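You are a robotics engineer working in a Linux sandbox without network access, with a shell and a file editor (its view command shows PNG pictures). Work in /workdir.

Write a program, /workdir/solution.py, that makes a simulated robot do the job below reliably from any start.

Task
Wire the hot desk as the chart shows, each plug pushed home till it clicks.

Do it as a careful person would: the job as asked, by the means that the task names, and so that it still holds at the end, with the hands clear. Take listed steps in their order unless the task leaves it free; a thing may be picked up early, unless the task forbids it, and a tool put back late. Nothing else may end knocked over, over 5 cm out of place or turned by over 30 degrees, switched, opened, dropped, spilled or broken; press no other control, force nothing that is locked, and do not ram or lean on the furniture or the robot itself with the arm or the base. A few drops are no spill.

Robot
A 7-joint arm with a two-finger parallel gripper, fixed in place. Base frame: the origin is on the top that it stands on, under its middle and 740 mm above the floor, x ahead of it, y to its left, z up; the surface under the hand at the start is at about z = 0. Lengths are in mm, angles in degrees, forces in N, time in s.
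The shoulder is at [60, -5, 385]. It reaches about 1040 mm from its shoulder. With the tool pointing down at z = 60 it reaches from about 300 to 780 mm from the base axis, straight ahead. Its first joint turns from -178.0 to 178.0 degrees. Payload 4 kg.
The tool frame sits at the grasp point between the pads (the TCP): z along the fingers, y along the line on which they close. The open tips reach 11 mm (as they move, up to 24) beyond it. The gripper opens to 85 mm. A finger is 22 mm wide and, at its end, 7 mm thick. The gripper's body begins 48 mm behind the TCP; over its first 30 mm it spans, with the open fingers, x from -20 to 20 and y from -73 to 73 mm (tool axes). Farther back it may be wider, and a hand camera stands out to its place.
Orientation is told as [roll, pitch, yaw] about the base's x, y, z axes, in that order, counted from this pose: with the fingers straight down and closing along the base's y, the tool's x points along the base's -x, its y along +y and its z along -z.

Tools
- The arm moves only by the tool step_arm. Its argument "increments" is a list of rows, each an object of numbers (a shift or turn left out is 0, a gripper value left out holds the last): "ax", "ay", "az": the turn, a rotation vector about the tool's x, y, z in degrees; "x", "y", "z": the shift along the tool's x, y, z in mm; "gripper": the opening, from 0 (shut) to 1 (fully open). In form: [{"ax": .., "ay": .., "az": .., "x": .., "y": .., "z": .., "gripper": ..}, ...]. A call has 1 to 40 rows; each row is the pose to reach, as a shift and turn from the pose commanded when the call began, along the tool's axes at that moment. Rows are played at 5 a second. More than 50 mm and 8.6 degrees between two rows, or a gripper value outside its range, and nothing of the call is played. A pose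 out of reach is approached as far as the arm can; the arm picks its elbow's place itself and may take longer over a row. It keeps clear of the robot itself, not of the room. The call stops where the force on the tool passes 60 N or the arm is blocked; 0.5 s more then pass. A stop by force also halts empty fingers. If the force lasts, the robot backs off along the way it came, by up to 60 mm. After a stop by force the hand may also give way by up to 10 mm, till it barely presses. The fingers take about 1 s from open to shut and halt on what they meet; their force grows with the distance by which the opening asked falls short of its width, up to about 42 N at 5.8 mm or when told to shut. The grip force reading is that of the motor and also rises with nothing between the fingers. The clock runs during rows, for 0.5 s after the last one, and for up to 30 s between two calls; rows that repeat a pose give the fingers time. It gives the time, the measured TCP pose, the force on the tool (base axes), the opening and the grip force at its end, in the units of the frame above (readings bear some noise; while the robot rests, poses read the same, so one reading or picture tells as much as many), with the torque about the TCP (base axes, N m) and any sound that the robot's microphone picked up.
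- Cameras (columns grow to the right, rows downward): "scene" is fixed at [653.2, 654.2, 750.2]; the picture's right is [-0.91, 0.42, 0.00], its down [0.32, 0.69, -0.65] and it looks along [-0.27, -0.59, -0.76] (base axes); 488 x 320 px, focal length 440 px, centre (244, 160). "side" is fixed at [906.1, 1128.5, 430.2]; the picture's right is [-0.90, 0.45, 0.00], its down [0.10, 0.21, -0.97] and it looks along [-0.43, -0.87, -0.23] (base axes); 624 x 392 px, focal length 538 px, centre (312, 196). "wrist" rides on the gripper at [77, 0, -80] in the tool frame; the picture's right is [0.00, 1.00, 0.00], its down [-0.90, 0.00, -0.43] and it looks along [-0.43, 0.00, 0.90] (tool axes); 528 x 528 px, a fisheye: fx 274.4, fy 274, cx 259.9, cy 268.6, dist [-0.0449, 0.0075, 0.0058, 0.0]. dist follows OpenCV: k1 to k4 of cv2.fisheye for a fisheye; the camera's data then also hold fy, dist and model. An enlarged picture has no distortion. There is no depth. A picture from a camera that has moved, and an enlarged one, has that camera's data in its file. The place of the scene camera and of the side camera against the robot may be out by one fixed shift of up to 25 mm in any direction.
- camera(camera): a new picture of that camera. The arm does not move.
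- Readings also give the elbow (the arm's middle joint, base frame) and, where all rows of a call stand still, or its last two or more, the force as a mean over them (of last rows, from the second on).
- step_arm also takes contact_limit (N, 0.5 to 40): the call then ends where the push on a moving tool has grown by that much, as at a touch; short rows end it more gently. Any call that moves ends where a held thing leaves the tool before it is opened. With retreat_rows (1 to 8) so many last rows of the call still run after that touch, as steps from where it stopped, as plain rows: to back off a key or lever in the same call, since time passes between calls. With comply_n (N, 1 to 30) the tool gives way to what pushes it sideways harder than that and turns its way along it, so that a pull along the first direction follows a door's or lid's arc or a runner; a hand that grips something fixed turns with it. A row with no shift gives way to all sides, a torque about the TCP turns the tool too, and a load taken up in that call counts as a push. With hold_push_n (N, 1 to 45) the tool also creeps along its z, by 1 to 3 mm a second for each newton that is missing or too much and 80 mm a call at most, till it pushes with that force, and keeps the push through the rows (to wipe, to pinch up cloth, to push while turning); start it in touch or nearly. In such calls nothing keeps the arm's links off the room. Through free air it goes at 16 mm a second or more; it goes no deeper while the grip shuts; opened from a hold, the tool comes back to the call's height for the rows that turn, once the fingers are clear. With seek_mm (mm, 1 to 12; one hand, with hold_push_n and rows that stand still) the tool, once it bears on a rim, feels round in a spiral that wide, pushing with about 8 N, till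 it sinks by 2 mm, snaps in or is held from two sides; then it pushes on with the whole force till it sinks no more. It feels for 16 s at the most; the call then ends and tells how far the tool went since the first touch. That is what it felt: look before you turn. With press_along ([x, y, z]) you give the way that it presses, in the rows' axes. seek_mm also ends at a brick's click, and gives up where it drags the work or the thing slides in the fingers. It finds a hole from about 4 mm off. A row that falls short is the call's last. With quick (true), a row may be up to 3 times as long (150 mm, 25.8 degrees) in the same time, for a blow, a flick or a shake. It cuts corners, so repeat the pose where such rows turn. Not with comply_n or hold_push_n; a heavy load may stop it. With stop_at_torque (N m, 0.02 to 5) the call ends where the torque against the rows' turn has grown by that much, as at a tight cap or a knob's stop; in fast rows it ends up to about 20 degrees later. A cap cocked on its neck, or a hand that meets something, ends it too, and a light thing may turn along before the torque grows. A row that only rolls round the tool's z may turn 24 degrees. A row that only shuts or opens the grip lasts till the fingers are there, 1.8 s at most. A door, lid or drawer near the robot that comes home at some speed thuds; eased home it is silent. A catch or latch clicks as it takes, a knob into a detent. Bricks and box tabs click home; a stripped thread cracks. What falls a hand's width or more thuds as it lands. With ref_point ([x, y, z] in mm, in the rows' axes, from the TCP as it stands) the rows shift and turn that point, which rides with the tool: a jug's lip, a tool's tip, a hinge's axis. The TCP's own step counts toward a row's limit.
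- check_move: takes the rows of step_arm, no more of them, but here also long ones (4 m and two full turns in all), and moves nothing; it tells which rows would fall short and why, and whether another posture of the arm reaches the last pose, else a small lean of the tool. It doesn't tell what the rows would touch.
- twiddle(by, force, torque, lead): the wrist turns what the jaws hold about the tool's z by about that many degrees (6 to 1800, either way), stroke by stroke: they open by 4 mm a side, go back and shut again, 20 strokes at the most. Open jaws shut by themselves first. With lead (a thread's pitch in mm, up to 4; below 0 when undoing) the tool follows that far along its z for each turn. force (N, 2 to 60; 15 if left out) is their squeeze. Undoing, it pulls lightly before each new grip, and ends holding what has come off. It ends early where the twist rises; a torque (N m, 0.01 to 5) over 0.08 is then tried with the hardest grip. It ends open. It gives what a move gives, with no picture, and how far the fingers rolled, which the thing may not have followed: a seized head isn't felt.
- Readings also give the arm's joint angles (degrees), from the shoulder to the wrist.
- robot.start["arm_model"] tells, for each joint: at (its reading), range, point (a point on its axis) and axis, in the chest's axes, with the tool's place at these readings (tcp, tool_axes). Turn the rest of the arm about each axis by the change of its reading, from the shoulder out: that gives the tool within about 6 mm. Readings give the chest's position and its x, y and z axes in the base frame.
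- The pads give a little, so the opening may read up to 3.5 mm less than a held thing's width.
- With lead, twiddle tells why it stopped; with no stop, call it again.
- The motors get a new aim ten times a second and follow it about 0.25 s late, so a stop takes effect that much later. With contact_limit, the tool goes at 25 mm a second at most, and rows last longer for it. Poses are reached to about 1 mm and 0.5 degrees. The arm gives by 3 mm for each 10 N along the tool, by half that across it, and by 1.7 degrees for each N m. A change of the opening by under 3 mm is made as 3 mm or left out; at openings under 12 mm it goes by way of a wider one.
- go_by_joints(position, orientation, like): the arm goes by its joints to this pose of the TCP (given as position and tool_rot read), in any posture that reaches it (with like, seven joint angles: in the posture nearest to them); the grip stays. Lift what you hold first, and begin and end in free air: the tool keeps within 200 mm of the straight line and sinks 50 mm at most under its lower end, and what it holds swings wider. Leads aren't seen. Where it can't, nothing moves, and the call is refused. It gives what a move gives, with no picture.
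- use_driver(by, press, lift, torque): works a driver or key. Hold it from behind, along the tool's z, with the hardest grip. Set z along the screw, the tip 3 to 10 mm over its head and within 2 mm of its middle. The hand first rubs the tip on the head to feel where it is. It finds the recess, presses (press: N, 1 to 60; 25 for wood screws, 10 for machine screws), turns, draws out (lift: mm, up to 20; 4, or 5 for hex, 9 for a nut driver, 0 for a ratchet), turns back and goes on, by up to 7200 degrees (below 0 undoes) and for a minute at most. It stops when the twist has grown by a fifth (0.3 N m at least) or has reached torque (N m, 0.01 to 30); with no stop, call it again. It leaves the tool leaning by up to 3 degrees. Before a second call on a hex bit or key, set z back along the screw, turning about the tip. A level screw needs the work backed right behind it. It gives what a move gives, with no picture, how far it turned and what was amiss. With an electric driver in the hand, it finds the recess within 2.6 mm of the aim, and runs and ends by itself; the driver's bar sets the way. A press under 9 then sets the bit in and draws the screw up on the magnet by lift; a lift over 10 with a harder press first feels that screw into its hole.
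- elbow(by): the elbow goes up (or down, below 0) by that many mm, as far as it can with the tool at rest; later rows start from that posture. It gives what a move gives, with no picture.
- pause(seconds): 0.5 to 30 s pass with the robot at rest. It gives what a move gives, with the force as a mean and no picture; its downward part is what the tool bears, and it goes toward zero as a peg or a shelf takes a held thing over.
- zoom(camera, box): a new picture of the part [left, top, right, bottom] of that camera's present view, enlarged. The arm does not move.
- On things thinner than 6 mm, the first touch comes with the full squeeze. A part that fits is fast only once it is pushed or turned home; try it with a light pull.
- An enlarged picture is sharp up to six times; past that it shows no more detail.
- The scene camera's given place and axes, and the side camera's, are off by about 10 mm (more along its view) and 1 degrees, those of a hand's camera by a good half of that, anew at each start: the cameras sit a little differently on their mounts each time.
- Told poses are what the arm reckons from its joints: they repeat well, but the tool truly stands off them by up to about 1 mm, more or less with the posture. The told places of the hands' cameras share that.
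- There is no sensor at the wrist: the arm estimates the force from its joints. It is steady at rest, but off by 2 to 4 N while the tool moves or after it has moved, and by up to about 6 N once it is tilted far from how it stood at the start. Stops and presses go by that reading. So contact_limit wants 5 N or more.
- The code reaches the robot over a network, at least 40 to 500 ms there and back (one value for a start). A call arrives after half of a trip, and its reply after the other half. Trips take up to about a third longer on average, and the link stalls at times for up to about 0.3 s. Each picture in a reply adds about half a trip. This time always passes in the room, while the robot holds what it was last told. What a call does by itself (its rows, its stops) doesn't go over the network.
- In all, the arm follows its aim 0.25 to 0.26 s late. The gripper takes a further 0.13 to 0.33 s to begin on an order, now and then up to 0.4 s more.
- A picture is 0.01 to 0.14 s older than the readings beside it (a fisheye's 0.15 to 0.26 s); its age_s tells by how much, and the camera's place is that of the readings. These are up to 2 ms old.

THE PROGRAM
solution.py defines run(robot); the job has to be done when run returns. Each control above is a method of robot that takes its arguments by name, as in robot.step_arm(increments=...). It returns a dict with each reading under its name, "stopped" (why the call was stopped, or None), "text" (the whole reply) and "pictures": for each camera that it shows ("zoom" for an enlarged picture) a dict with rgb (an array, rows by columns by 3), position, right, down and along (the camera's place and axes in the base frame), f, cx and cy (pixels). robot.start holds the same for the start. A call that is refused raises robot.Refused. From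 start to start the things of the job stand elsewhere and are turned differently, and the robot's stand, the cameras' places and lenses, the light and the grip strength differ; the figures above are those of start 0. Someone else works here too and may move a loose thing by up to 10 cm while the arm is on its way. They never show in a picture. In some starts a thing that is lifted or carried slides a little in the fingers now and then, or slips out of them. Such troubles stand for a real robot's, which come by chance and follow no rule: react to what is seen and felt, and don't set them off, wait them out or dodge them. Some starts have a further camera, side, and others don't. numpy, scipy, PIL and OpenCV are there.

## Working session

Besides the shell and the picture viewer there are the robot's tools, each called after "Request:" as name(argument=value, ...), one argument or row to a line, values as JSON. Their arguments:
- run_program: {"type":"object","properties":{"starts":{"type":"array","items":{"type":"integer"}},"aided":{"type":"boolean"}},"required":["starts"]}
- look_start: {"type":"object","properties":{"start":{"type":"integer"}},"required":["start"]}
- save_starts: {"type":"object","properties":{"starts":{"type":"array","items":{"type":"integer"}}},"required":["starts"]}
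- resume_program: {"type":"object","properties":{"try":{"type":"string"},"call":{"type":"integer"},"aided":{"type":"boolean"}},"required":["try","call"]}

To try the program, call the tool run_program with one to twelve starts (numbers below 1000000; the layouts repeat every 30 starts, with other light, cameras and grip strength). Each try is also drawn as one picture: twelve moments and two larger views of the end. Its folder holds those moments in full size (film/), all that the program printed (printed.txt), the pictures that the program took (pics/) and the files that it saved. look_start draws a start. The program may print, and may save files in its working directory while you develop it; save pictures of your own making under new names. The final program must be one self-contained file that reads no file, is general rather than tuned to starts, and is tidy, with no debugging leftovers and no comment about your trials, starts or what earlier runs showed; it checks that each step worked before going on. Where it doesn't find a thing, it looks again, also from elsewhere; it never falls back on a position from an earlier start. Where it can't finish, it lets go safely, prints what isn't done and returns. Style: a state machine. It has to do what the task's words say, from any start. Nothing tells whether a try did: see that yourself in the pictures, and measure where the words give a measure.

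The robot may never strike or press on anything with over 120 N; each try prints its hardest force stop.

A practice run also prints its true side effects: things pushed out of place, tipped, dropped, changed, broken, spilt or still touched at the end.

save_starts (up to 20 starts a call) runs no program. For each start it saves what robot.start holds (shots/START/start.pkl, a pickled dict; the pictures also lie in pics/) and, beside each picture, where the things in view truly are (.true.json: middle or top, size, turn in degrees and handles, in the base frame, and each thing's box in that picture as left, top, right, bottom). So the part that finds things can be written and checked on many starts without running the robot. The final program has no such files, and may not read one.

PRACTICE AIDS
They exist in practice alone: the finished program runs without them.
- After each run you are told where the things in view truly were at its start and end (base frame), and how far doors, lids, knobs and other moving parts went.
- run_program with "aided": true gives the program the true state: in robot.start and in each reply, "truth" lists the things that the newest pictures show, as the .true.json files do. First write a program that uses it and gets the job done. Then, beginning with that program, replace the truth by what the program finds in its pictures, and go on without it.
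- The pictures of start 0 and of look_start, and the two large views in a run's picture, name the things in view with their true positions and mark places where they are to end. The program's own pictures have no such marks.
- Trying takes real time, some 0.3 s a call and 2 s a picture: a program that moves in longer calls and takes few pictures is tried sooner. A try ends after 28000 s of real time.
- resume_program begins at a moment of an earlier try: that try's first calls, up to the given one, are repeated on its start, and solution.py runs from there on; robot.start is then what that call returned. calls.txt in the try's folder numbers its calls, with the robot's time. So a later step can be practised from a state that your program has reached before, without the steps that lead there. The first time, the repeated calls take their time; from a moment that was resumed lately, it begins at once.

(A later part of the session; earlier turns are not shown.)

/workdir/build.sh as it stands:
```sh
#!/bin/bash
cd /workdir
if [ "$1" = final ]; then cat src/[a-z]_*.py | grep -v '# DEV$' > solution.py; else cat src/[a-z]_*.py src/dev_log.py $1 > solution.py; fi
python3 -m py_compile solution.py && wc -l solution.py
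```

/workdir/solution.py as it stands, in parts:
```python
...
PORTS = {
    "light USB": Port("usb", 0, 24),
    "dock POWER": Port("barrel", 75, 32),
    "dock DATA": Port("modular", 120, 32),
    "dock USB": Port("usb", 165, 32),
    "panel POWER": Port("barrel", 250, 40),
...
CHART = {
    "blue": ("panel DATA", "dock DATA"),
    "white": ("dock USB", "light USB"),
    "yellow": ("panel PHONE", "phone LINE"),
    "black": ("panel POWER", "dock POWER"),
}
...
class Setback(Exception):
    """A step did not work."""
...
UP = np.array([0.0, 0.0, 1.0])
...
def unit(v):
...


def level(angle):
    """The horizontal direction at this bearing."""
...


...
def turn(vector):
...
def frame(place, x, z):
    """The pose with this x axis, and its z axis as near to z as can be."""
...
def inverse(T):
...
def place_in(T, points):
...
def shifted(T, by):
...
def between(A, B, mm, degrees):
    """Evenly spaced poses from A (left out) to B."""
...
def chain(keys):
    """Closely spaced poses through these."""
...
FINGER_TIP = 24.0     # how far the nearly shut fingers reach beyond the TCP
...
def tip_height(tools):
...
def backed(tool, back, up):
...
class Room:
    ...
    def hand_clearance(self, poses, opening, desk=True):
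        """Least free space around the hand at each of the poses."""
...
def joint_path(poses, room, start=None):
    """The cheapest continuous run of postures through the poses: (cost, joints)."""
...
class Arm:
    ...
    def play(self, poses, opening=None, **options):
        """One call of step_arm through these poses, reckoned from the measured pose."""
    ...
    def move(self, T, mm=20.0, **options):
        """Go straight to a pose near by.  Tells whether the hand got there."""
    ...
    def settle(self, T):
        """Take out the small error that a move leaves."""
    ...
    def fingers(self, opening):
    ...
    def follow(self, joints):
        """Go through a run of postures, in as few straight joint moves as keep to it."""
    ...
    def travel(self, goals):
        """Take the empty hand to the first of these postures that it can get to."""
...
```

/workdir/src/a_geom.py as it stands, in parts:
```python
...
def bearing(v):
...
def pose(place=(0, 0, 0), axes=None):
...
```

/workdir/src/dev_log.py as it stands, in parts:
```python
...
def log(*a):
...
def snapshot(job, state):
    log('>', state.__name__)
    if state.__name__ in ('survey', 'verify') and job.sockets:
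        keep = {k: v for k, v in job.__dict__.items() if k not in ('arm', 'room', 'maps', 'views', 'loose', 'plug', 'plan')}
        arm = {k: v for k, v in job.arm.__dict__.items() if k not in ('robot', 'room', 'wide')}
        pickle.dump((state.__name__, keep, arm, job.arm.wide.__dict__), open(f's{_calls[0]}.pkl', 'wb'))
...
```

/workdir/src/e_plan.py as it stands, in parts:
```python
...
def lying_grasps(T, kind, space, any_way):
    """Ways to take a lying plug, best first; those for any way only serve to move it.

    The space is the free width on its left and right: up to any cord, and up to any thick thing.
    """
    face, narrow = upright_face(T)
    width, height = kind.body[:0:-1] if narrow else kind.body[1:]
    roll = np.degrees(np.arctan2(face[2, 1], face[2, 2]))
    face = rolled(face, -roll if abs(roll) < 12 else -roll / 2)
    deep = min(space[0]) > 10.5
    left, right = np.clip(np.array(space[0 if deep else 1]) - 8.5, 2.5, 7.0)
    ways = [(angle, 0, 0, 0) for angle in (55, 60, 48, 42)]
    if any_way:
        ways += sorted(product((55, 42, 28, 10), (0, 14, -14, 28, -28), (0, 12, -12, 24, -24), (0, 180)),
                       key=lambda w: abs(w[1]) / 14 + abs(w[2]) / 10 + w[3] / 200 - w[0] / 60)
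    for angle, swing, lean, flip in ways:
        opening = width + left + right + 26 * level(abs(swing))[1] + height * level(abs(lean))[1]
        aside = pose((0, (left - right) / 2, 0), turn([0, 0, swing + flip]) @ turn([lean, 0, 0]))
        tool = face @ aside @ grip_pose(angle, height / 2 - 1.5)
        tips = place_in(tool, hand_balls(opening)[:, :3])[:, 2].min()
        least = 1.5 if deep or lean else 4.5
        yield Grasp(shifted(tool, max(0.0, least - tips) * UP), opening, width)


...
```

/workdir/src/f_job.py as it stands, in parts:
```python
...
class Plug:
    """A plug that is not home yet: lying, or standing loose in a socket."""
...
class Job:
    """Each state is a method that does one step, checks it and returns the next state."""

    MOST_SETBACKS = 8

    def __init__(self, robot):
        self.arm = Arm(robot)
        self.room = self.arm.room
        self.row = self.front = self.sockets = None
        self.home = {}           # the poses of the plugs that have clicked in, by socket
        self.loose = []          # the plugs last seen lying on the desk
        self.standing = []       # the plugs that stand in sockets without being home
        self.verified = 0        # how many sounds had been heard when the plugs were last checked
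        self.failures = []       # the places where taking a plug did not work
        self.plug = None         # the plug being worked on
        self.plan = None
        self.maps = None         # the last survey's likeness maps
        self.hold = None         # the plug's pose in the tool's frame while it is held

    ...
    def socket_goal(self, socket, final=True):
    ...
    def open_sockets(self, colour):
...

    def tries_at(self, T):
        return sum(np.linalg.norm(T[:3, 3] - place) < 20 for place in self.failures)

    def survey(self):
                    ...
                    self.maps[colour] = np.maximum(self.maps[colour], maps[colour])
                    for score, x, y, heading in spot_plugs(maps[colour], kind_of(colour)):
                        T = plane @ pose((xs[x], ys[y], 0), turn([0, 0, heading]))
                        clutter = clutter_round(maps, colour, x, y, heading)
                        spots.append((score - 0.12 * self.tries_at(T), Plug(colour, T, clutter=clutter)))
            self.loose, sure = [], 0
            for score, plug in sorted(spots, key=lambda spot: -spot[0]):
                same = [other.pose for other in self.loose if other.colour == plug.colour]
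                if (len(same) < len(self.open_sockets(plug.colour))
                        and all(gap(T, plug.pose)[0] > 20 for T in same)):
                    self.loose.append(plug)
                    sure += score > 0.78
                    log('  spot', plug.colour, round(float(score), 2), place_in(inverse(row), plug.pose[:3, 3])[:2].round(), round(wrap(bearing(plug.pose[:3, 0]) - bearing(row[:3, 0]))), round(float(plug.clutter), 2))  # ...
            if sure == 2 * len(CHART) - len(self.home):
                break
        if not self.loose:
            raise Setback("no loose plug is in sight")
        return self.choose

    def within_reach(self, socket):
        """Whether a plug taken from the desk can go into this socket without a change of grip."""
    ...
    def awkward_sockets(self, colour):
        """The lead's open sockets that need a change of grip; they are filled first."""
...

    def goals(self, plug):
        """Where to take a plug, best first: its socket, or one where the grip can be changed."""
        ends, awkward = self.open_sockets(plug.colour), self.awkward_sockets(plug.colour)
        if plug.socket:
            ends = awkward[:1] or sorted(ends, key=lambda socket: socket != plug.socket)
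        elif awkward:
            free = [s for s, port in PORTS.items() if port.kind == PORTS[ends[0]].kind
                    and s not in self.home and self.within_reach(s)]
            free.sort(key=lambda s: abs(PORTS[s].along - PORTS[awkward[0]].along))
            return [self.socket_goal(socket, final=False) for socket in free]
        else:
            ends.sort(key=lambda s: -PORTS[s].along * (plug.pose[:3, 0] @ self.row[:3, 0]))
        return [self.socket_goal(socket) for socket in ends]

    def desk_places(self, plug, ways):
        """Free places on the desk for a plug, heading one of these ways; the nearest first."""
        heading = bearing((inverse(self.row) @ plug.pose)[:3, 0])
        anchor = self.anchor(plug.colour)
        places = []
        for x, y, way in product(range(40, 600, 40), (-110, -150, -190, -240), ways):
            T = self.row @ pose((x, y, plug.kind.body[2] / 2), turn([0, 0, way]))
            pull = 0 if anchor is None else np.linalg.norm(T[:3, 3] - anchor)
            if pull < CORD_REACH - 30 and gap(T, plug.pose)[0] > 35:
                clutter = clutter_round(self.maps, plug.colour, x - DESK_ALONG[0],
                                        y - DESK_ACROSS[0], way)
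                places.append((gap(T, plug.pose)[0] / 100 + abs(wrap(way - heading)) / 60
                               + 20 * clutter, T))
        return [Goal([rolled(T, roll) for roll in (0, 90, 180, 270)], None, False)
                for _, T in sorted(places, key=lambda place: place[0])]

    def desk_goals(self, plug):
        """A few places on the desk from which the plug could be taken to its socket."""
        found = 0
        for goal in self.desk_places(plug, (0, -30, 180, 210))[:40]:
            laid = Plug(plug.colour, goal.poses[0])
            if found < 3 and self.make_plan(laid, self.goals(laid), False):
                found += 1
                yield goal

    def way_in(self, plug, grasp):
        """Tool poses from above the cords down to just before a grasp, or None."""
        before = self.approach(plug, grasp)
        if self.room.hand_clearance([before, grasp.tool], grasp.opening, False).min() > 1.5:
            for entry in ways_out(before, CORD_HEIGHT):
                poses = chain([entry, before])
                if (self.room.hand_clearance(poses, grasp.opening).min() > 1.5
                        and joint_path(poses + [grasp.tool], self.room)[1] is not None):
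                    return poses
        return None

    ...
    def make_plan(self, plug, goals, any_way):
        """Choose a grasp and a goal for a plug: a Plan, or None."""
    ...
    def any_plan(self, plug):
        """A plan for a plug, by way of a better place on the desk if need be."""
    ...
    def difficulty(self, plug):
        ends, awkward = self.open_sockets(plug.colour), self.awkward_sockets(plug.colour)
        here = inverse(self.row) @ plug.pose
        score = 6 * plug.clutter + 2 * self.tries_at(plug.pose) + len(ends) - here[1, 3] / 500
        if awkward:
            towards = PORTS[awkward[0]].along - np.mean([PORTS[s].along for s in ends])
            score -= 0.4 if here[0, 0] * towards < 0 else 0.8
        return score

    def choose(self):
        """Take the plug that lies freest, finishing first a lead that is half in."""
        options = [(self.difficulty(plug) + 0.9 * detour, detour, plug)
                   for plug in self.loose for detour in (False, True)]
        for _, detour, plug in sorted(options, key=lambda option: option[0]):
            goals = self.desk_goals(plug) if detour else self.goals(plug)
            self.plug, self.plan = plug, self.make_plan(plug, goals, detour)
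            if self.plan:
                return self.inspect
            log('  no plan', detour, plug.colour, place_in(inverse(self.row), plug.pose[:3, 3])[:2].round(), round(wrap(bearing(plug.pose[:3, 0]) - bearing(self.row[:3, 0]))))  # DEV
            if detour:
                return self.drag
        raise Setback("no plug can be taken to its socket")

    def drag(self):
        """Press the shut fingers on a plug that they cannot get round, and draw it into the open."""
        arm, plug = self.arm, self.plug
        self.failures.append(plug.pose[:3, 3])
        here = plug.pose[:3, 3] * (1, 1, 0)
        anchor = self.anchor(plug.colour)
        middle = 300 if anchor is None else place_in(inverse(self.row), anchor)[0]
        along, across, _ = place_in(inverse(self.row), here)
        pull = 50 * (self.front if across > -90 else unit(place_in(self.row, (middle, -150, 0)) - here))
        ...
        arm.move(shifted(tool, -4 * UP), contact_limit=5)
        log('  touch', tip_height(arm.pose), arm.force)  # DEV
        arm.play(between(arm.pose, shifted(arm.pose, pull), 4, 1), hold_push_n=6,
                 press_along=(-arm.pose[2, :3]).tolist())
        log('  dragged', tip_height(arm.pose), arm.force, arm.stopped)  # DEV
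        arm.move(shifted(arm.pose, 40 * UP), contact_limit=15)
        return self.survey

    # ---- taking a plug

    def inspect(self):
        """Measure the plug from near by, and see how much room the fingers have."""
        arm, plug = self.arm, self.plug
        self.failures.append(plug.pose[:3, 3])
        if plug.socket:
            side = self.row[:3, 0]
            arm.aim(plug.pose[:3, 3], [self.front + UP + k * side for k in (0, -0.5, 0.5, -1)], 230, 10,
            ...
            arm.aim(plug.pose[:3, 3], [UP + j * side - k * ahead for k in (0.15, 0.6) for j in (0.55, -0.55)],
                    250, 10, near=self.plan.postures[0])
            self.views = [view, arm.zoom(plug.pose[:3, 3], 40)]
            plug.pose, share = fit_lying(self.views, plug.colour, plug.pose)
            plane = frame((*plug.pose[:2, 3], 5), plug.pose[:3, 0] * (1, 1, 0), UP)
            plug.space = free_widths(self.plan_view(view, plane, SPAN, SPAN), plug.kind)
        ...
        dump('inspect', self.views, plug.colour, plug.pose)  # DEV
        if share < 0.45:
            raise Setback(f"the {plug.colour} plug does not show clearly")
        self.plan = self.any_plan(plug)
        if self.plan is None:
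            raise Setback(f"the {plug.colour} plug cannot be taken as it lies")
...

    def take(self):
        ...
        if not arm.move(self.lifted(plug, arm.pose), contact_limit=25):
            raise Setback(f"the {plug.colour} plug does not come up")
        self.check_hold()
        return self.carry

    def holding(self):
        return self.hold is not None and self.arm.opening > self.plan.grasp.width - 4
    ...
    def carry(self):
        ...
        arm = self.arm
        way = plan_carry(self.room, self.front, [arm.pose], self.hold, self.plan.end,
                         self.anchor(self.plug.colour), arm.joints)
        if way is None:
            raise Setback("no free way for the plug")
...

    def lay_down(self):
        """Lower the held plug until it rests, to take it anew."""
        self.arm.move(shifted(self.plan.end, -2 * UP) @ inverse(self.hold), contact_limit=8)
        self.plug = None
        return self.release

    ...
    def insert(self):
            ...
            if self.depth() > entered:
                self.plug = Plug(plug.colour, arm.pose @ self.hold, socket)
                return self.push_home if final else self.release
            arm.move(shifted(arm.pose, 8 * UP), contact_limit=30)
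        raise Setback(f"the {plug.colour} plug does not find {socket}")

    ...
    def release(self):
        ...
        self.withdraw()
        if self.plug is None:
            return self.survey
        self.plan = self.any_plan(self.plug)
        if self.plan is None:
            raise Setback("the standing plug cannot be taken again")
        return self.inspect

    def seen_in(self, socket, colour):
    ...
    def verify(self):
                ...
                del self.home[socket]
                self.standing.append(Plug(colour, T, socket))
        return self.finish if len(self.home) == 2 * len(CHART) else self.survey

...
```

```bash
cd /workdir && python3 - <<'E'
p='src/e_plan.py'; s=open(p).read()
s=s.replace('''        ways += sorted(product((55, 42, 28, 10), (0, 14, -14, 28, -28), (0, 12, -12, 24, -24), (0, 180)),
                       key=lambda w: abs(w[1]) / 14 + abs(w[2]) / 10 + w[3] / 200 - w[0] / 60)
''','''        ways = sorted(product((5, 25, 42, 55), (0, 14, -14, 28, -28), (0, 12, -12, 24, -24), (0, 180)),
                      key=lambda way: way[0] / 60 + abs(way[1]) / 14 + abs(way[2]) / 10)
''')
open(p,'w').write(s)
E
time (python3 t12.py B yellow "phone LINE" & python3 t12.py A yellow "phone LINE" ; python3 t12.py B black "panel POWER" & python3 t12.py B blue "dock DATA" ; wait)
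```

```text
['A', 'yellow', 'phone LINE'] 200 -15:rrD -30:rDD -45:DDD -60:DDD -75:DDD -90:DDD -105:DDD -120:DDD -135:rDD -150:rDr -165:.rr
['A', 'yellow', 'phone LINE'] 290 -15:DD. -30:Drr -45:... -60:### -75:### -90:rrD -105:rDD -120:rDD -135:rDD -150:rDD -165:rrD
['B', 'blue', 'dock DATA'] 200 -15:r.r -30:rDD -45:DDD -60:DDD -75:DDD -90:DDD -105:DDD -120:DDD -135:DDD -150:DDr -165:DDr
['B', 'blue', 'dock DATA'] 290 -15:rrD -30:DDD -45:DDD -60:DDD -75:DDD -90:DDD -105:DDD -120:DDD -135:Drr -150:### -165:###
['B', 'black', 'panel POWER'] 200 -15:rrr -30:rDD -45:rDD -60:rDD -75:rDD -90:DDD -105:DDD -120:DDD -135:DDD -150:DDr -165:rrr
['B', 'yellow', 'phone LINE'] 200 -15:... -30:.rr -45:.rD -60:.rD -75:.rD -90:.rr -105:.rr -120:.rr -135:..r -150:..r -165:..r
['B', 'black', 'panel POWER'] 290 -15:rDD -30:rDD -45:rDD -60:rDD -75:DDD -90:DDD -105:DDD -120:DDD -135:DDD -150:DDD -165:DDD
['B', 'yellow', 'phone LINE'] 290 -15:... -30:... -45:.rr -60:.rD -75:.rD -90:rrD -105:.rD -120:.rD -135:.rD -150:.rr -165:Drr
real	2m44.493s
user	4m18.823s
sys	0m1.861s
```

```bash
cd /workdir && python3 - <<'E'
p='src/f_job.py'; s=open(p).read()
i=s.index("    def desk_goals"); j=s.index("    def way_in")
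s=s[:i]+'''    def desk_goals(self, plug):
        """A few places on the desk from which the plug could be taken to its socket."""
        headings = []
        for goal in self.desk_places(plug, (0, -30, -60, 180, 210, 240)):
            laid = Plug(plug.colour, goal.poses[0])
            heading = round(bearing(laid.pose[:3, 0]))
            key = (plug.colour, *self.open_sockets(plug.colour), *laid.pose[:2, 3].round(), heading)
            if headings.count(heading) < 2:
                if key not in self.good_places:
                    self.good_places[key] = bool(self.make_plan(laid, self.goals(laid), False))
                if self.good_places[key]:
                    headings.append(heading)
                    yield goal

'''+s[j:]
s=s.replace('''        self.failures = []  ''','''        self.good_places = {}    # whether a plug laid at a place could be taken to its socket
        self.failures = []  ''')
open(p,'w').write(s)
E
time (python3 t12.py B yellow "phone LINE" & python3 t12.py C yellow "phone LINE" ;  wait)
```

```text
['C', 'yellow', 'phone LINE'] 200 -15:... -30:... -45:... -60:... -75:... -90:... -105:... -120:... -135:... -150:... -165:...
['B', 'yellow', 'phone LINE'] 200 -15:... -30:.rr -45:.rD -60:rrD -75:.rD -90:rrr -105:rrr -120:rrr -135:rrr -150:rrr -165:.rr
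['C', 'yellow', 'phone LINE'] 290 -15:... -30:... -45:... -60:... -75:### -90:### -105:... -120:... -135:... -150:... -165:...
['B', 'yellow', 'phone LINE'] 290 -15:... -30:... -45:.rr -60:.rD -75:.rD -90:rrD -105:rrD -120:rrD -135:rrD -150:rrr -165:Drr
real	1m36.674s
user	2m34.251s
sys	0m1.646s
```

```bash
cd /workdir && python3 - <<'E'
p='src/f_job.py'; s=open(p).read()
s=s.replace("self.standing = []       # the plugs that stand in sockets without being home","self.standing = {}       # the plugs that stand in sockets without being home, by socket")
s=s.replace("self.standing.append(Plug(colour, T, socket))","self.standing[socket] = Plug(colour, T, socket)")
i=s.index("    def goals(self"); j=s.index("    def desk_places")
s=s[:i]+'''    def parking_sockets(self, colour):
        """The free sockets in which a plug of this lead could stand while the grip is changed."""
        kind = PORTS[CHART[colour][0]].kind
        return [s for s, port in PORTS.items() if port.kind == kind and self.within_reach(s)
                and s not in self.home and s not in self.standing]

    def reserved(self, socket, colour):
        """Whether another lead still needs this socket for a change of grip."""
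        return any(self.awkward_sockets(other) and self.parking_sockets(other) == [socket]
                   for other in CHART if other != colour)

    def goals(self, plug):
        """Where to take a plug, best first: its socket, or one where the grip can be changed."""
        ends, awkward = self.open_sockets(plug.colour), self.awkward_sockets(plug.colour)
        if plug.socket:
            ends = awkward[:1] or sorted(ends, key=lambda socket: socket != plug.socket)
        elif awkward:
            free = sorted(self.parking_sockets(plug.colour),
                          key=lambda s: abs(PORTS[s].along - PORTS[awkward[0]].along))
            return [self.socket_goal(socket, final=False) for socket in free]
        else:
            ends.sort(key=lambda s: -PORTS[s].along * (plug.pose[:3, 0] @ self.row[:3, 0]))
        return [self.socket_goal(s) for s in ends if not self.reserved(s, plug.colour)
                and (s == plug.socket or s not in self.standing)]

'''+s[j:]
s=s.replace('''            key = (plug.colour, *self.open_sockets(plug.colour), *laid.pose[:2, 3].round(), heading)
''','''            key = (plug.colour, *self.open_sockets(plug.colour), *self.parking_sockets(plug.colour),
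                   *laid.pose[:2, 3].round(), heading)
''')
s=s.replace('''        options = [(self.difficulty(plug) + 0.9 * detour, detour, plug)
                   for plug in self.loose for detour in (False, True)]
        for _, detour, plug in sorted(options, key=lambda option: option[0]):
            goals = self.desk_goals(plug) if detour else self.goals(plug)
            self.plug, self.plan = plug, self.make_plan(plug, goals, detour)
            if self.plan:
                return self.inspect
''','''        options = [(self.difficulty(plug) + 0.9 * detour, detour, plug)
                   for plug in [*self.standing.values(), *self.loose] if self.goals(plug)
                   for detour in (False, True)]
        for _, detour, plug in sorted(options, key=lambda option: option[0]):
            self.plug = plug
            if self.tries_at(plug.pose) % 4 == 3 and self.drag_way(plug):
                return self.drag
            goals = self.desk_goals(plug) if detour else self.goals(plug)
            self.plan = self.make_plan(plug, goals, detour)
            if self.plan:
                return self.inspect
''')
s=s.replace('''            if detour:
                return self.drag
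''','''            if detour and self.drag_way(plug):
                return self.drag
''')
s=s.replace('''        score = 6 * plug.clutter + 2 * self.tries_at(plug.pose) + len(ends) - here[1, 3] / 500
''','''        score = 6 * plug.clutter + self.tries_at(plug.pose) + len(ends) - here[1, 3] / 500
        if plug.socket:
            return score - 4
''')
i=s.index("    def drag(self"); j=s.index("    # ---- taking a plug")
s=s[:i]+'''    def drag_way(self, plug):
        """How to drag a lying plug: (postures to above it, tool's pose on it, shift), or None."""
        here = plug.pose[:3, 3] * (1, 1, 0)
        near_devices = place_in(inverse(self.row), here)[1] > -90
        pull = 50 * (self.front if near_devices else unit(place_in(self.row, (300, -150, 0)) - here))
        leans = [turn(lean * self.row[:3, 0]) @ -UP for lean in (0, 12, 25)]
        leans += [unit(k * unit(here) - UP) for k in (0.5, 0.9)]
        for out, down, heading in product((0, 4, 8), leans, (0, 180, 30, -30, 90, -90)):
            across = np.cross(down, level(bearing(self.front) + heading))
            tool = frame(here + out * self.front + 11 * UP, np.cross(across, down), down)
            tool = backed(tool, FINGER_TIP, 0)
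            poses = chain([shifted(tool, 100 * UP), shifted(tool, 20 * UP)])
            stroke = chain([tool, shifted(tool, pull)])
            if not plug.socket and self.room.hand_clearance(poses + stroke, 0.0).min() > 2:
                path = joint_path(poses + stroke, self.room)[1]
                if path is not None:
                    return path[:len(poses)], tool, pull
        return None

    def drag(self):
        """Press the shut fingers on a plug that they cannot get round, and draw it into the open."""
        arm = self.arm
        self.failures.append(self.plug.pose[:3, 3])
        way, tool, pull = self.drag_way(self.plug)
        arm.fingers(0)
        arm.travel(way[:1])
        arm.follow(way)
        arm.settle(shifted(tool, 20 * UP))
        arm.move(shifted(tool, -4 * UP), contact_limit=5)
        log('  drag touch', tip_height(arm.pose), arm.force)  # DEV
        arm.play(between(arm.pose, shifted(arm.pose, pull), 4, 1), hold_push_n=6,
                 press_along=(-arm.pose[2, :3]).tolist())
        log('  dragged', tip_height(arm.pose), arm.force, arm.stopped)  # DEV
        arm.move(shifted(arm.pose, 40 * UP), contact_limit=15)
        arm.fingers(30)
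        return self.survey

'''+s[j:]
s=s.replace('''                if (len(same) < len(self.open_sockets(plug.colour))
''','''                if (len(same) < self.missing(plug.colour)
''')
s=s.replace('''            if sure == 2 * len(CHART) - len(self.home):
                break
        if not self.loose:
''','''            if sure == sum(map(self.missing, CHART)):
                break
        if not self.loose and not self.standing:
''')
s=s.replace('''    def tries_at(self''','''    def missing(self, colour):
        """How many of a lead's plugs are in no socket."""
        standing = sum(plug.colour == colour for plug in self.standing.values())
        return len(self.open_sockets(colour)) - standing

    def tries_at(self''')
s=s.replace('''        if share < 0.45:
            raise Setback(f"the {plug.colour} plug does not show clearly")
''','''        if share < 0.5:
            if plug.socket and self.tries_at(plug.pose) % 3 == 0:
                del self.standing[plug.socket]
            raise Setback(f"the {plug.colour} plug does not show clearly")
''')
s=s.replace('''            raise Setback(f"the {plug.colour} plug does not come up")
''','''            raise Setback(f"the {plug.colour} plug does not come up")
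        self.standing.pop(plug.socket, None)
''')
s=s.replace('''                self.plug = Plug(plug.colour, arm.pose @ self.hold, socket)
                return self.push_home if final else self.release
''','''                if final:
                    return self.push_home
                self.standing[socket] = Plug(plug.colour, arm.pose @ self.hold, socket)
                return self.release
''')
s=s.replace('''        if self.plug is None:
            return self.survey
        self.plan = self.any_plan(self.plug)
        if self.plan is None:
            raise Setback("the standing plug cannot be taken again")
        return self.inspect
''','''        self.loose = []
        return self.choose if self.standing else self.survey
''')
s=s.replace('''contact_limit=8)
        self.plug = None
''','''contact_limit=8)
''').replace('''self.plan.end
                self.plug = None
''','''self.plan.end
''').replace('''                return self.carry
        self.plug = None
''','''                return self.carry
''')
s=s.replace("MOST_SETBACKS = 8","MOST_SETBACKS = 10")
open(p,'w').write(s)
p='src/dev_log.py'; s=open(p).read()
s=s.replace("'loose', 'plug', 'plan')}","'loose', 'plug', 'plan', 'standing')}\n        if job.standing: return")
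open(p,'w').write(s)
E
grep -n "self.plug = None" src/f_job.py; ./build.sh; python3 -m pyflakes solution.py 2>&1 | head
```

```text
31:        self.plug = None         # the plug being worked on
1788 solution.py
python3.13: No module named pyflakes
```

Request:
run_program(
  starts=[12,6,1,5],
  aided=true,
)

```text
start 12: the program ran to its end; ended at 1912 s after 1018 calls; force stops 0; side effects: white lead is still touched; black lead is still touched; picture: runs/020_start12/film.png
truly, at the start (base frame, mm): blue lead middle [293.0, 143.0, 3.0]; blue plug middle [443.0, 279.0, 7.0], turned -48.0 degrees; blue plug middle [143.0, 7.0, 7.0], turned 132.0 degrees; white lead middle [403.0, 158.0, 2.0]; white plug middle [534.0, 310.0, 5.0], turned -41.0 degrees; white plug middle [273.0, 5.0, 5.0], turned 139.0 degrees; yellow lead middle [324.0, 10.0, 3.0]; yellow plug middle [467.0, 154.0, 7.0], turned -45.0 degrees; yellow plug middle [181.0, -133.0, 7.0], turned 135.0 degrees; black lead middle [343.0, -23.0, 3.0]; black plug middle [480.0, 122.0, 6.0], turned -43.0 degrees; black plug middle [205.0, -169.0, 6.0], turned 137.0 degrees; wiring chart middle [651.0, -83.0, 140.0], turned -142.0 degrees
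truly, at the end (base frame, mm): blue lead middle [506.0, -34.0, 68.0]; blue plug middle [423.0, -50.0, 55.0], turned 45.0 degrees; blue plug middle [565.0, 42.0, 41.0], turned -107.0 degrees; white lead middle [469.0, -28.0, 74.0]; white plug middle [459.0, 45.0, 8.0], turned 148.0 degrees; white plug middle [517.0, 44.0, 47.0], turned 46.0 degrees; yellow lead middle [431.0, -97.0, 104.0]; yellow plug middle [389.0, -85.0, 52.0], turned 45.0 degrees; yellow plug middle [395.0, -54.0, 54.0], turned 165.0 degrees; black lead middle [419.0, -25.0, 55.0]; black plug middle [425.0, 6.0, 7.0], turned 146.0 degrees; black plug middle [460.0, -14.0, 54.0], turned 44.0 degrees; wiring chart middle [651.0, -83.0, 140.0], turned -142.0 degrees; thumb nut middle [658.0, 353.0, 7.0], turned 45.0 degrees; corner brush middle [606.0, 405.0, 11.0], turned 45.0 degrees
insert: something is in the way above panel PHONE
take: the white plug has shifted far in the fingers
take: the blue plug does not come up
carry: the arm was held up on its way (None)
inspect: the blue plug does not show clearly
inspect: the blue plug does not show clearly
inspect: the blue plug does not show clearly
push_home: row 1 steps farther than a row can; nothing moved
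take: the fingers met something beside the plug
drag: the hand does not reach its pose
Not done: blue lead at panel DATA, blue lead at dock DATA, white lead at light USB, yellow lead at phone LINE, black lead at dock POWER

start 6: the program ran to its end; ended at 996 s after 565 calls; force stops 1, the hardest at 60 N; side effects: none; picture: runs/020_start6/film.png
truly, at the start (base frame, mm): blue lead middle [264.0, 147.0, 3.0]; blue plug middle [383.0, 311.0, 7.0], turned -36.0 degrees; blue plug middle [145.0, -16.0, 7.0], turned 144.0 degrees; white lead middle [430.0, 214.0, 2.0]; white plug middle [546.0, 377.0, 5.0], turned -35.0 degrees; white plug middle [313.0, 50.0, 5.0], turned 145.0 degrees; yellow lead middle [350.0, 5.0, 3.0]; yellow plug middle [477.0, 162.0, 7.0], turned -39.0 degrees; yellow plug middle [222.0, -153.0, 7.0], turned 141.0 degrees; black lead middle [461.0, 91.0, 3.0]; black plug middle [597.0, 238.0, 6.0], turned -44.0 degrees; black plug middle [333.0, -64.0, 6.0], turned 143.0 degrees; wiring chart middle [616.0, -131.0, 140.0], turned -128.0 degrees
truly, at the end (base frame, mm): blue lead middle [558.0, 58.0, 91.0]; blue plug middle [587.0, 113.0, 44.0], turned 45.0 degrees; blue plug middle [460.0, -14.0, 52.0], turned 44.0 degrees; white lead middle [637.0, 116.0, 134.0]; white plug middle [672.0, 198.0, 38.0], turned 46.0 degrees; white plug middle [555.0, 81.0, 46.0], turned 45.0 degrees; yellow lead middle [404.0, -154.0, 101.0]; yellow plug middle [424.0, -50.0, 52.0], turned 45.0 degrees; yellow plug middle [317.0, -157.0, 42.0], turned 45.0 degrees; black lead middle [583.0, 57.0, 139.0]; black plug middle [619.0, 145.0, 45.0], turned 44.0 degrees; black plug middle [495.0, 21.0, 53.0], turned 44.0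 degrees; wiring chart middle [616.0, -131.0, 140.0], turned -128.0 degrees
All plugs are home.

start 1: the program ran to its end; ended at 1542 s after 753 calls; force stops 0; side effects: none; picture: runs/020_start1/film.png
truly, at the start (base frame, mm): blue lead middle [496.0, 217.0, 3.0]; blue plug middle [297.0, 255.0, 7.0], turned 79.0 degrees; blue plug middle [694.0, 178.0, 7.0], turned -101.0 degrees; white lead middle [464.0, 267.0, 2.0]; white plug middle [267.0, 305.0, 5.0], turned 79.0 degrees; white plug middle [661.0, 228.0, 5.0], turned -101.0 degrees; yellow lead middle [718.0, 301.0, 3.0]; yellow plug middle [518.0, 265.0, 7.0], turned 99.0 degrees; yellow plug middle [916.0, 339.0, 7.0], turned -79.0 degrees; black lead middle [585.0, 313.0, 3.0]; black plug middle [384.0, 322.0, 6.0], turned 88.0 degrees; black plug middle [785.0, 301.0, 7.0], turned -95.0 degrees; axle plate middle [95.0, 350.0, 14.0], turned 90.0 degrees; plate rest middle [95.0, 395.0, 5.0], turned 0.0 degrees; thumb nut middle [135.0, 265.0, 7.0], turned 180.0 degrees; axle plate middle [95.0, 440.0, 14.0], turned 90.0 degrees
truly, at the end (base frame, mm): blue lead middle [528.0, 394.0, 106.0]; blue plug middle [405.0, 385.0, 44.0], turned 180.0 degrees; blue plug middle [586.0, 385.0, 52.0], turned -180.0 degrees; white lead middle [370.0, 425.0, 130.0]; white plug middle [285.0, 385.0, 38.0], turned -180.0 degrees; white plug middle [450.0, 386.0, 46.0], turned 180.0 degrees; yellow lead middle [784.0, 463.0, 76.0]; yellow plug middle [788.0, 385.0, 42.0], turned 180.0 degrees; yellow plug middle [731.0, 403.0, 7.0], turned 8.0 degrees; black lead middle [468.0, 398.0, 70.0]; black plug middle [360.0, 385.0, 45.0], turned 0.0 degrees; black plug middle [535.0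, 385.0, 53.0], turned -180.0 degrees; wiring chart middle [526.0, 581.0, 140.0], turned -3.0 degrees
inspect: the black plug is no longer there
inspect: the yellow plug does not show clearly
inspect: the yellow plug does not show clearly
take: the yellow plug has moved
take: the yellow plug has moved
take: the yellow plug has moved
inspect: the yellow plug does not show clearly
survey: no loose plug is in sight
survey: no loose plug is in sight
survey: no loose plug is in sight
Not done: yellow lead at panel PHONE

start 5: the program ran to its end; ended at 2215 s after 1022 calls; force stops 0; side effects: none; picture: runs/020_start5/film.png
truly, at the start (base frame, mm): blue lead middle [560.0, 111.0, 3.0]; blue plug middle [358.0, 102.0, 7.0], turned 92.0 degrees; blue plug middle [762.0, 119.0, 7.0], turned -88.0 degrees; white lead middle [501.0, 218.0, 2.0]; white plug middle [301.0, 228.0, 5.0], turned 87.0 degrees; white plug middle [701.0, 207.0, 5.0], turned -93.0 degrees; yellow lead middle [704.0, 242.0, 3.0]; yellow plug middle [503.0, 263.0, 7.0], turned 84.0 degrees; yellow plug middle [905.0, 220.0, 7.0], turned -96.0 degrees; black lead middle [683.0, 318.0, 3.0]; black plug middle [482.0, 326.0, 6.0], turned 88.0 degrees
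truly, at the end (base frame, mm): blue lead middle [490.0, 386.0, 69.0]; blue plug middle [405.0, 385.0, 44.0], turned 0.0 degrees; blue plug middle [585.0, 385.0, 52.0], turned -180.0 degrees; white lead middle [336.0, 431.0, 107.0]; white plug middle [285.0, 385.0, 38.0], turned 179.0 degrees; white plug middle [449.0, 385.0, 47.0], turned 180.0 degrees; yellow lead middle [720.0, 421.0, 140.0]; yellow plug middle [635.0, 385.0, 52.0], turned -180.0 degrees; yellow plug middle [787.0, 385.0, 42.0], turned -180.0 degrees; black lead middle [452.0, 440.0, 101.0]; black plug middle [360.0, 384.0, 46.0], turned 90.0 degrees; black plug middle [535.0, 385.0, 53.0], turned -179.0 degrees
take: the fingers met something beside the plug
take: the fingers did not close on the white plug alone
take: the fingers did not close on the white plug alone
take: the fingers met something beside the plug
take: the fingers did not close on the white plug alone
inspect: no free way for the arm
take: the fingers did not close on the white plug alone
drag: no free way for the arm
All plugs are home.
```

```bash
cd /workdir; cat > lg.sh <<'E'
#!/bin/bash
grep -v -E 'spot|\] >|\] cal|\] row|last look' /workdir/runs/$1/log.txt | sed -E 's/^\[[0-9]+ (c[0-9]+)\] +/\1 /; s/:? it sank and bears again.*/ ok/; s/  +/ /g; s/\[ /[/g; s/\[\[20.0, 20.0\], \[20.0, 20.0\]\]//; s/pitch.roll//; s/([0-9]\.[0-9])[0-9]+/\1/g; s/\. / /g; s/ None$//; s/ tool z//' | cut -c1-${2:-130}
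E
./lg.sh 020_start12 110 | grep -v -E " (in|light) " | cut -c1-110
```

```text
c48 drift [0.8 0.1 0.4] miss 0.0 0.2 row [636.2 162.5 0.3] -135.0
c54 no plan False yellow [128 -114.] -180
c63 inspect yellow 0.9 [181.8 -131.7 6.6]  [-0.3 -0.6] 
c63 plan yellow ('dock DATA', False) [0.8 0 -0.5] [-13 74 -33 123 60 72 146.]
c75 hold 14.8 0.5 -0.1 TRUE [-0.2 0.1 -0.5] tilt 90 exp 90
c86 hold 14.8 0.7 -0.4 TRUE [-0.2 -0.6 0.2] tilt 1 exp 0
c95 inspect yellow 1.0 [552.1 77.4 50.2]  [-89.7 0.2] 
c95 plan yellow ('panel PHONE', True) [-0.2 -0 -0.9] [1 43 -0 111 -35 18 -103.]
c111 hold 13.3 0.4 -0.1 TRUE [15.4 -4.8 1.2] tilt 13 exp 1
c118 hold 13.3 0.3 -0.3 TRUE [15.2 -4 1.1] tilt 12 exp 0
c144 no plan False yellow [152 -136.] -90
c154 inspect black 0.8 [203.8 -169.1 6.0]  [0.0 -0.8] 
c154 plan black (None, False) [0.7 0.2 -0.5] [12 69 -5 129 -120 -48 -22.]
c175 hold 12.0 0.5 0.8 TRUE [0.3 -0.6 0.2] tilt 90 exp 90
c207 inspect yellow 0.8 [425.1 147.7 8.5]  [3.1 -81.7 ] 
c207 plan yellow ('dock DATA', False) [-0.2 -0.6 -0.7 ] [1 63 16 100 123 -67 -9.]
c221 hold 13.3 0.5 0.5 TRUE [0.1 -0.7 -0.2] tilt 91 exp 93
c231 hold 13.3 0.6 0.4 TRUE [0.3 -0.2 0.3] tilt 2 exp 0
c247 inspect yellow 0.9 [551.0 76.5 49.1]  [-87.2 2.7] 
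c247 plan yellow ('panel PHONE', True) [0.2 0 -0.9] [14 54 -0 81 8 56 26.]
c258 hold 12.7 0.5 -0.4 TRUE [0 0.3 -0.3] tilt 3 exp 3
c263 hold 12.7 0.5 -0.0 TRUE [-0.4 0.3 0.4] tilt 0 exp 0
c267 push 16 0 9.6 [] [0.1 -0.1] [-0.7 1.1 14.7]
c268 push 22 0 13.4 ['snap'] [0.2 0.1] [-2.4 0.1 19.1]
c290 no plan False black [166 -84.] 172
c299 inspect black 0.9 [159.9 -156.9 6.0]  [-0.0 0.8] 
c299 plan black ('panel POWER', True) [0.8 0.0 -0.5] [-11 74 -28 130 65 67 143.]
c313 hold 12.0 0.6 0.4 TRUE [0.1 -0.3 0.1] tilt 90 exp 90
c326 hold 12.0 0.7 0.2 TRUE [-0.5 0.3 0.3] tilt 1 exp 0
c330 push 16 0 9.9 ['snap'] [-0.3 -0.4] [-4.8 0.1 13.4]
c351 no plan False black [84 -52.] -180
c351 no plan True black [84 -52.] -180
c361 drag touch 11.7 [1 0 1.2]
c362 dragged 7.8 [1.6 -0.1 -1.2]
c394 inspect black 0.9 [525.6 155.5 6.2]  [-0.7 1.6] 
c394 plan black (None, False) [-0.0 -0.0 -1 ] [17 50 0 102 -6 25 42.]
c409 hold 12.0 0.6 -0.4 TRUE [0.1 0.3 0.2] tilt 90 exp 89
c443 inspect black 0.9 [501.4 184.8 6.1]  [-0.4 1.3] 
c443 plan black ('dock POWER', True) [-0.8 -0.1 -0.5] [5 71 19 131 57 -81 8.]
c456 hold 12.0 0.7 -0.0 TRUE [-0.2 -0.1 0.4] tilt 90 exp 90
c467 hold 12.0 0.6 0.1 TRUE [-0.1 0.1 0.2] tilt 1 exp 0
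c471 push 16 0 10.3 ['snap'] [-0.3 -0.0] [-5.4 -1.4 13.1]
c491 no plan False blue [458 -240.] -8
c504 inspect white 0.9 [533.5 310.7 5.2 ]  [0.0 -2.0] 
c504 plan white ('light USB', True) [-0.8 -0.0 -0.5] [26 69 10 128 28 -74 -0.]
c520 hold 16.1 0.8 -0.2 TRUE [-0.2 -0.2 -0.3] tilt 90 exp 90
c531 hold 16.1 0.7 -0.3 TRUE [-0.2 -0.1 -0.4] tilt 0 exp 0
c535 push 16 0 6.0 [] [-0.5 -0.0] [-7.5 -2.9 14.2]
c536 push 22 0 9.9 ['snap'] [-0.7 -0.2] [-9.8 -3.2 19.5]
c568 inspect white 0.9 [369.2 50.9 5.1]  [-0.0 -1.2] 
c568 plan white ('dock USB', True) [0.5 -0.5 -0.6] [20 74 31 76 152 -88 17.]
c587 hold 16.1 0.8 8.0 TRUE [8.1 -0.1 0.4] tilt 90 exp 90
c621 inspect white 0.9 [352.4 100.0 5.1]  [-0.2 -0.9] 
c621 plan white ('dock USB', True) [0.3 -0.6 -0.6] [-11 71 -26 83 8 75 151.]
c635 hold 16.1 0.7 0.9 TRUE [0.1 -0.1 0.4] tilt 90 exp 90
c644 hold 16.1 0.8 -0.1 TRUE [-0.4 -0.2 -0.2] tilt 1 exp 0
c648 push 16 0 7.9 [] [-0.3 0.1] [-5.3 -1.0 13.3]
c649 push 22 0 8.1 ['snap'] [-0.4 0.2] [-7.1 -1.2 22.0]
c670 no plan False blue [458 -240.] -8
c670 no plan False blue [56 -220.] -180
c683 inspect blue 0.9 [142.9 8.4 6.7]  [0.4 1.7] [[20.0, 7.0], [20.0, 20.0]]
c683 plan blue (None, False) [0.8 -0.0 -0.5] [53 70 25 119 -18 52 -150.]
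c694 hold 14.8 0.5 0.4 TRUE [0.4 -0.5 0.3] tilt 90 exp 90
c728 inspect blue 0.9 [188.6 -14.5 6.7]  [-0.2 2.0] 
c728 plan blue ('dock DATA', False) [0.8 0 -0.5] [8 72 -29 115 40 67 151.]
c740 hold 15.1 0.6 -0.3 TRUE [-0.5 -0.5 0.2] tilt 90 exp 90
c750 hold 14.8 0.6 -0.2 TRUE [-0.2 -0 -0.4] tilt 1 exp 0
c760 inspect blue 0.8 [552.3 77.3 49.9]  [-89.5 0.3] 
c760 plan blue ('panel DATA', True) [0.5 0.0 -0.8] [19 69 -0 53 13 86 22.]
!! c771 take: the blue plug does not come up
!! c773 carry: the arm was held up on its way (None)
c797 inspect blue 0.1 [549.8 76.8 50.7]  [-86.4 -3.4] 
!! c797 inspect: the blue plug does not show clearly
c819 inspect blue 0.2 [549.8 77.0 50.3 ]  [-86.2 -3.7] 
!! c819 inspect: the blue plug does not show clearly
c841 inspect blue 0.3 [549.2 77.9 47.1]  [-86.1 -3.8] 
!! c841 inspect: the blue plug does not show clearly
c869 inspect blue 0.9 [463.4 308.1 6.6]  [-0.3 -0.5] 
c869 plan blue ('dock DATA', False) [0.1 -0.8 -0.5] [10 83 -10 47 -28 92 142.]
c884 hold 14.8 0.6 0.2 TRUE [0.1 0.5 0 ] tilt 90 exp 90
c893 hold 14.8 0.7 0.3 TRUE [0.3 -0.4 0.4] tilt 1 exp 0
c903 inspect blue 0.8 [552.0 77.2 49.6]  [-89.5 0.4] 
c903 plan blue ('panel DATA', True) [0.2 -0 -0.9] [15 56 -0 76 9 61 25.]
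c916 hold 13.5 0.5 -0.5 TRUE [-0.4 0.2 -0.6] tilt 1 exp 0
c917 heard pop, pop go_by_joints
c921 hold 13.5 0.4 -0.5 TRUE [-0.1 0.4 -0.4] tilt 1 exp 0
c925 push 16 0 6.9 [] [0.1 0.9] [-2.5 0.7 15.1]
c926 push 22 0 7.0 [] [0.1 0.9] [-2.3 0.3 21.6 ]
c927 push 25 0 7.0 [] [0.1 0.9] [-2.0 -1.8 25.1]
c928 push 25 3 6.5 [] [0.8 1.2] [-0.0 -2.6 25.6]
c929 push 25 -3 7.0 [] [-1.0 1.4] [-0.1 -2.2 24.1]
c930 push 25 6 6.0 [] [0.8 1.6] [1.3 0.4 26.5]
!! c931 push_home: row 1 steps farther than a row can; nothing moved
c940 seen dock USB None 0.2 1.0
c943 seen dock USB 0 0.4 0.9
c946 seen dock USB -0.5 0.3 0.9
c949 seen dock USB 0.5 0.5 1.0
c950 seen panel POWER None 0.9 0.3
c954 seen panel PHONE 0 0.8 0.2
c971 no plan False white [216 -48.] -158
c971 no plan False black [264 -44.] 15
c971 no plan False blue [-102 -54.] -98
c981 inspect white 0.8 [447.5 42.9 11.0]  [-25.2 -0.7] [[5.5, 5.5], [20.0, 20.0]]
c981 plan white ('light USB', True) [-0.2 -0.0 -0.9] [17 49 34 127 -89 40 152.]
!! c992 take: the fingers met something beside the plug
c1011 no plan False black [264 -42.] 22
c1011 no plan False blue [-102 -54.] -98
c1011 no plan False white [216 -50.] -158
c1011 no plan True black [264 -42.] 22
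!! c1018 drag: the hand does not reach its pose
```

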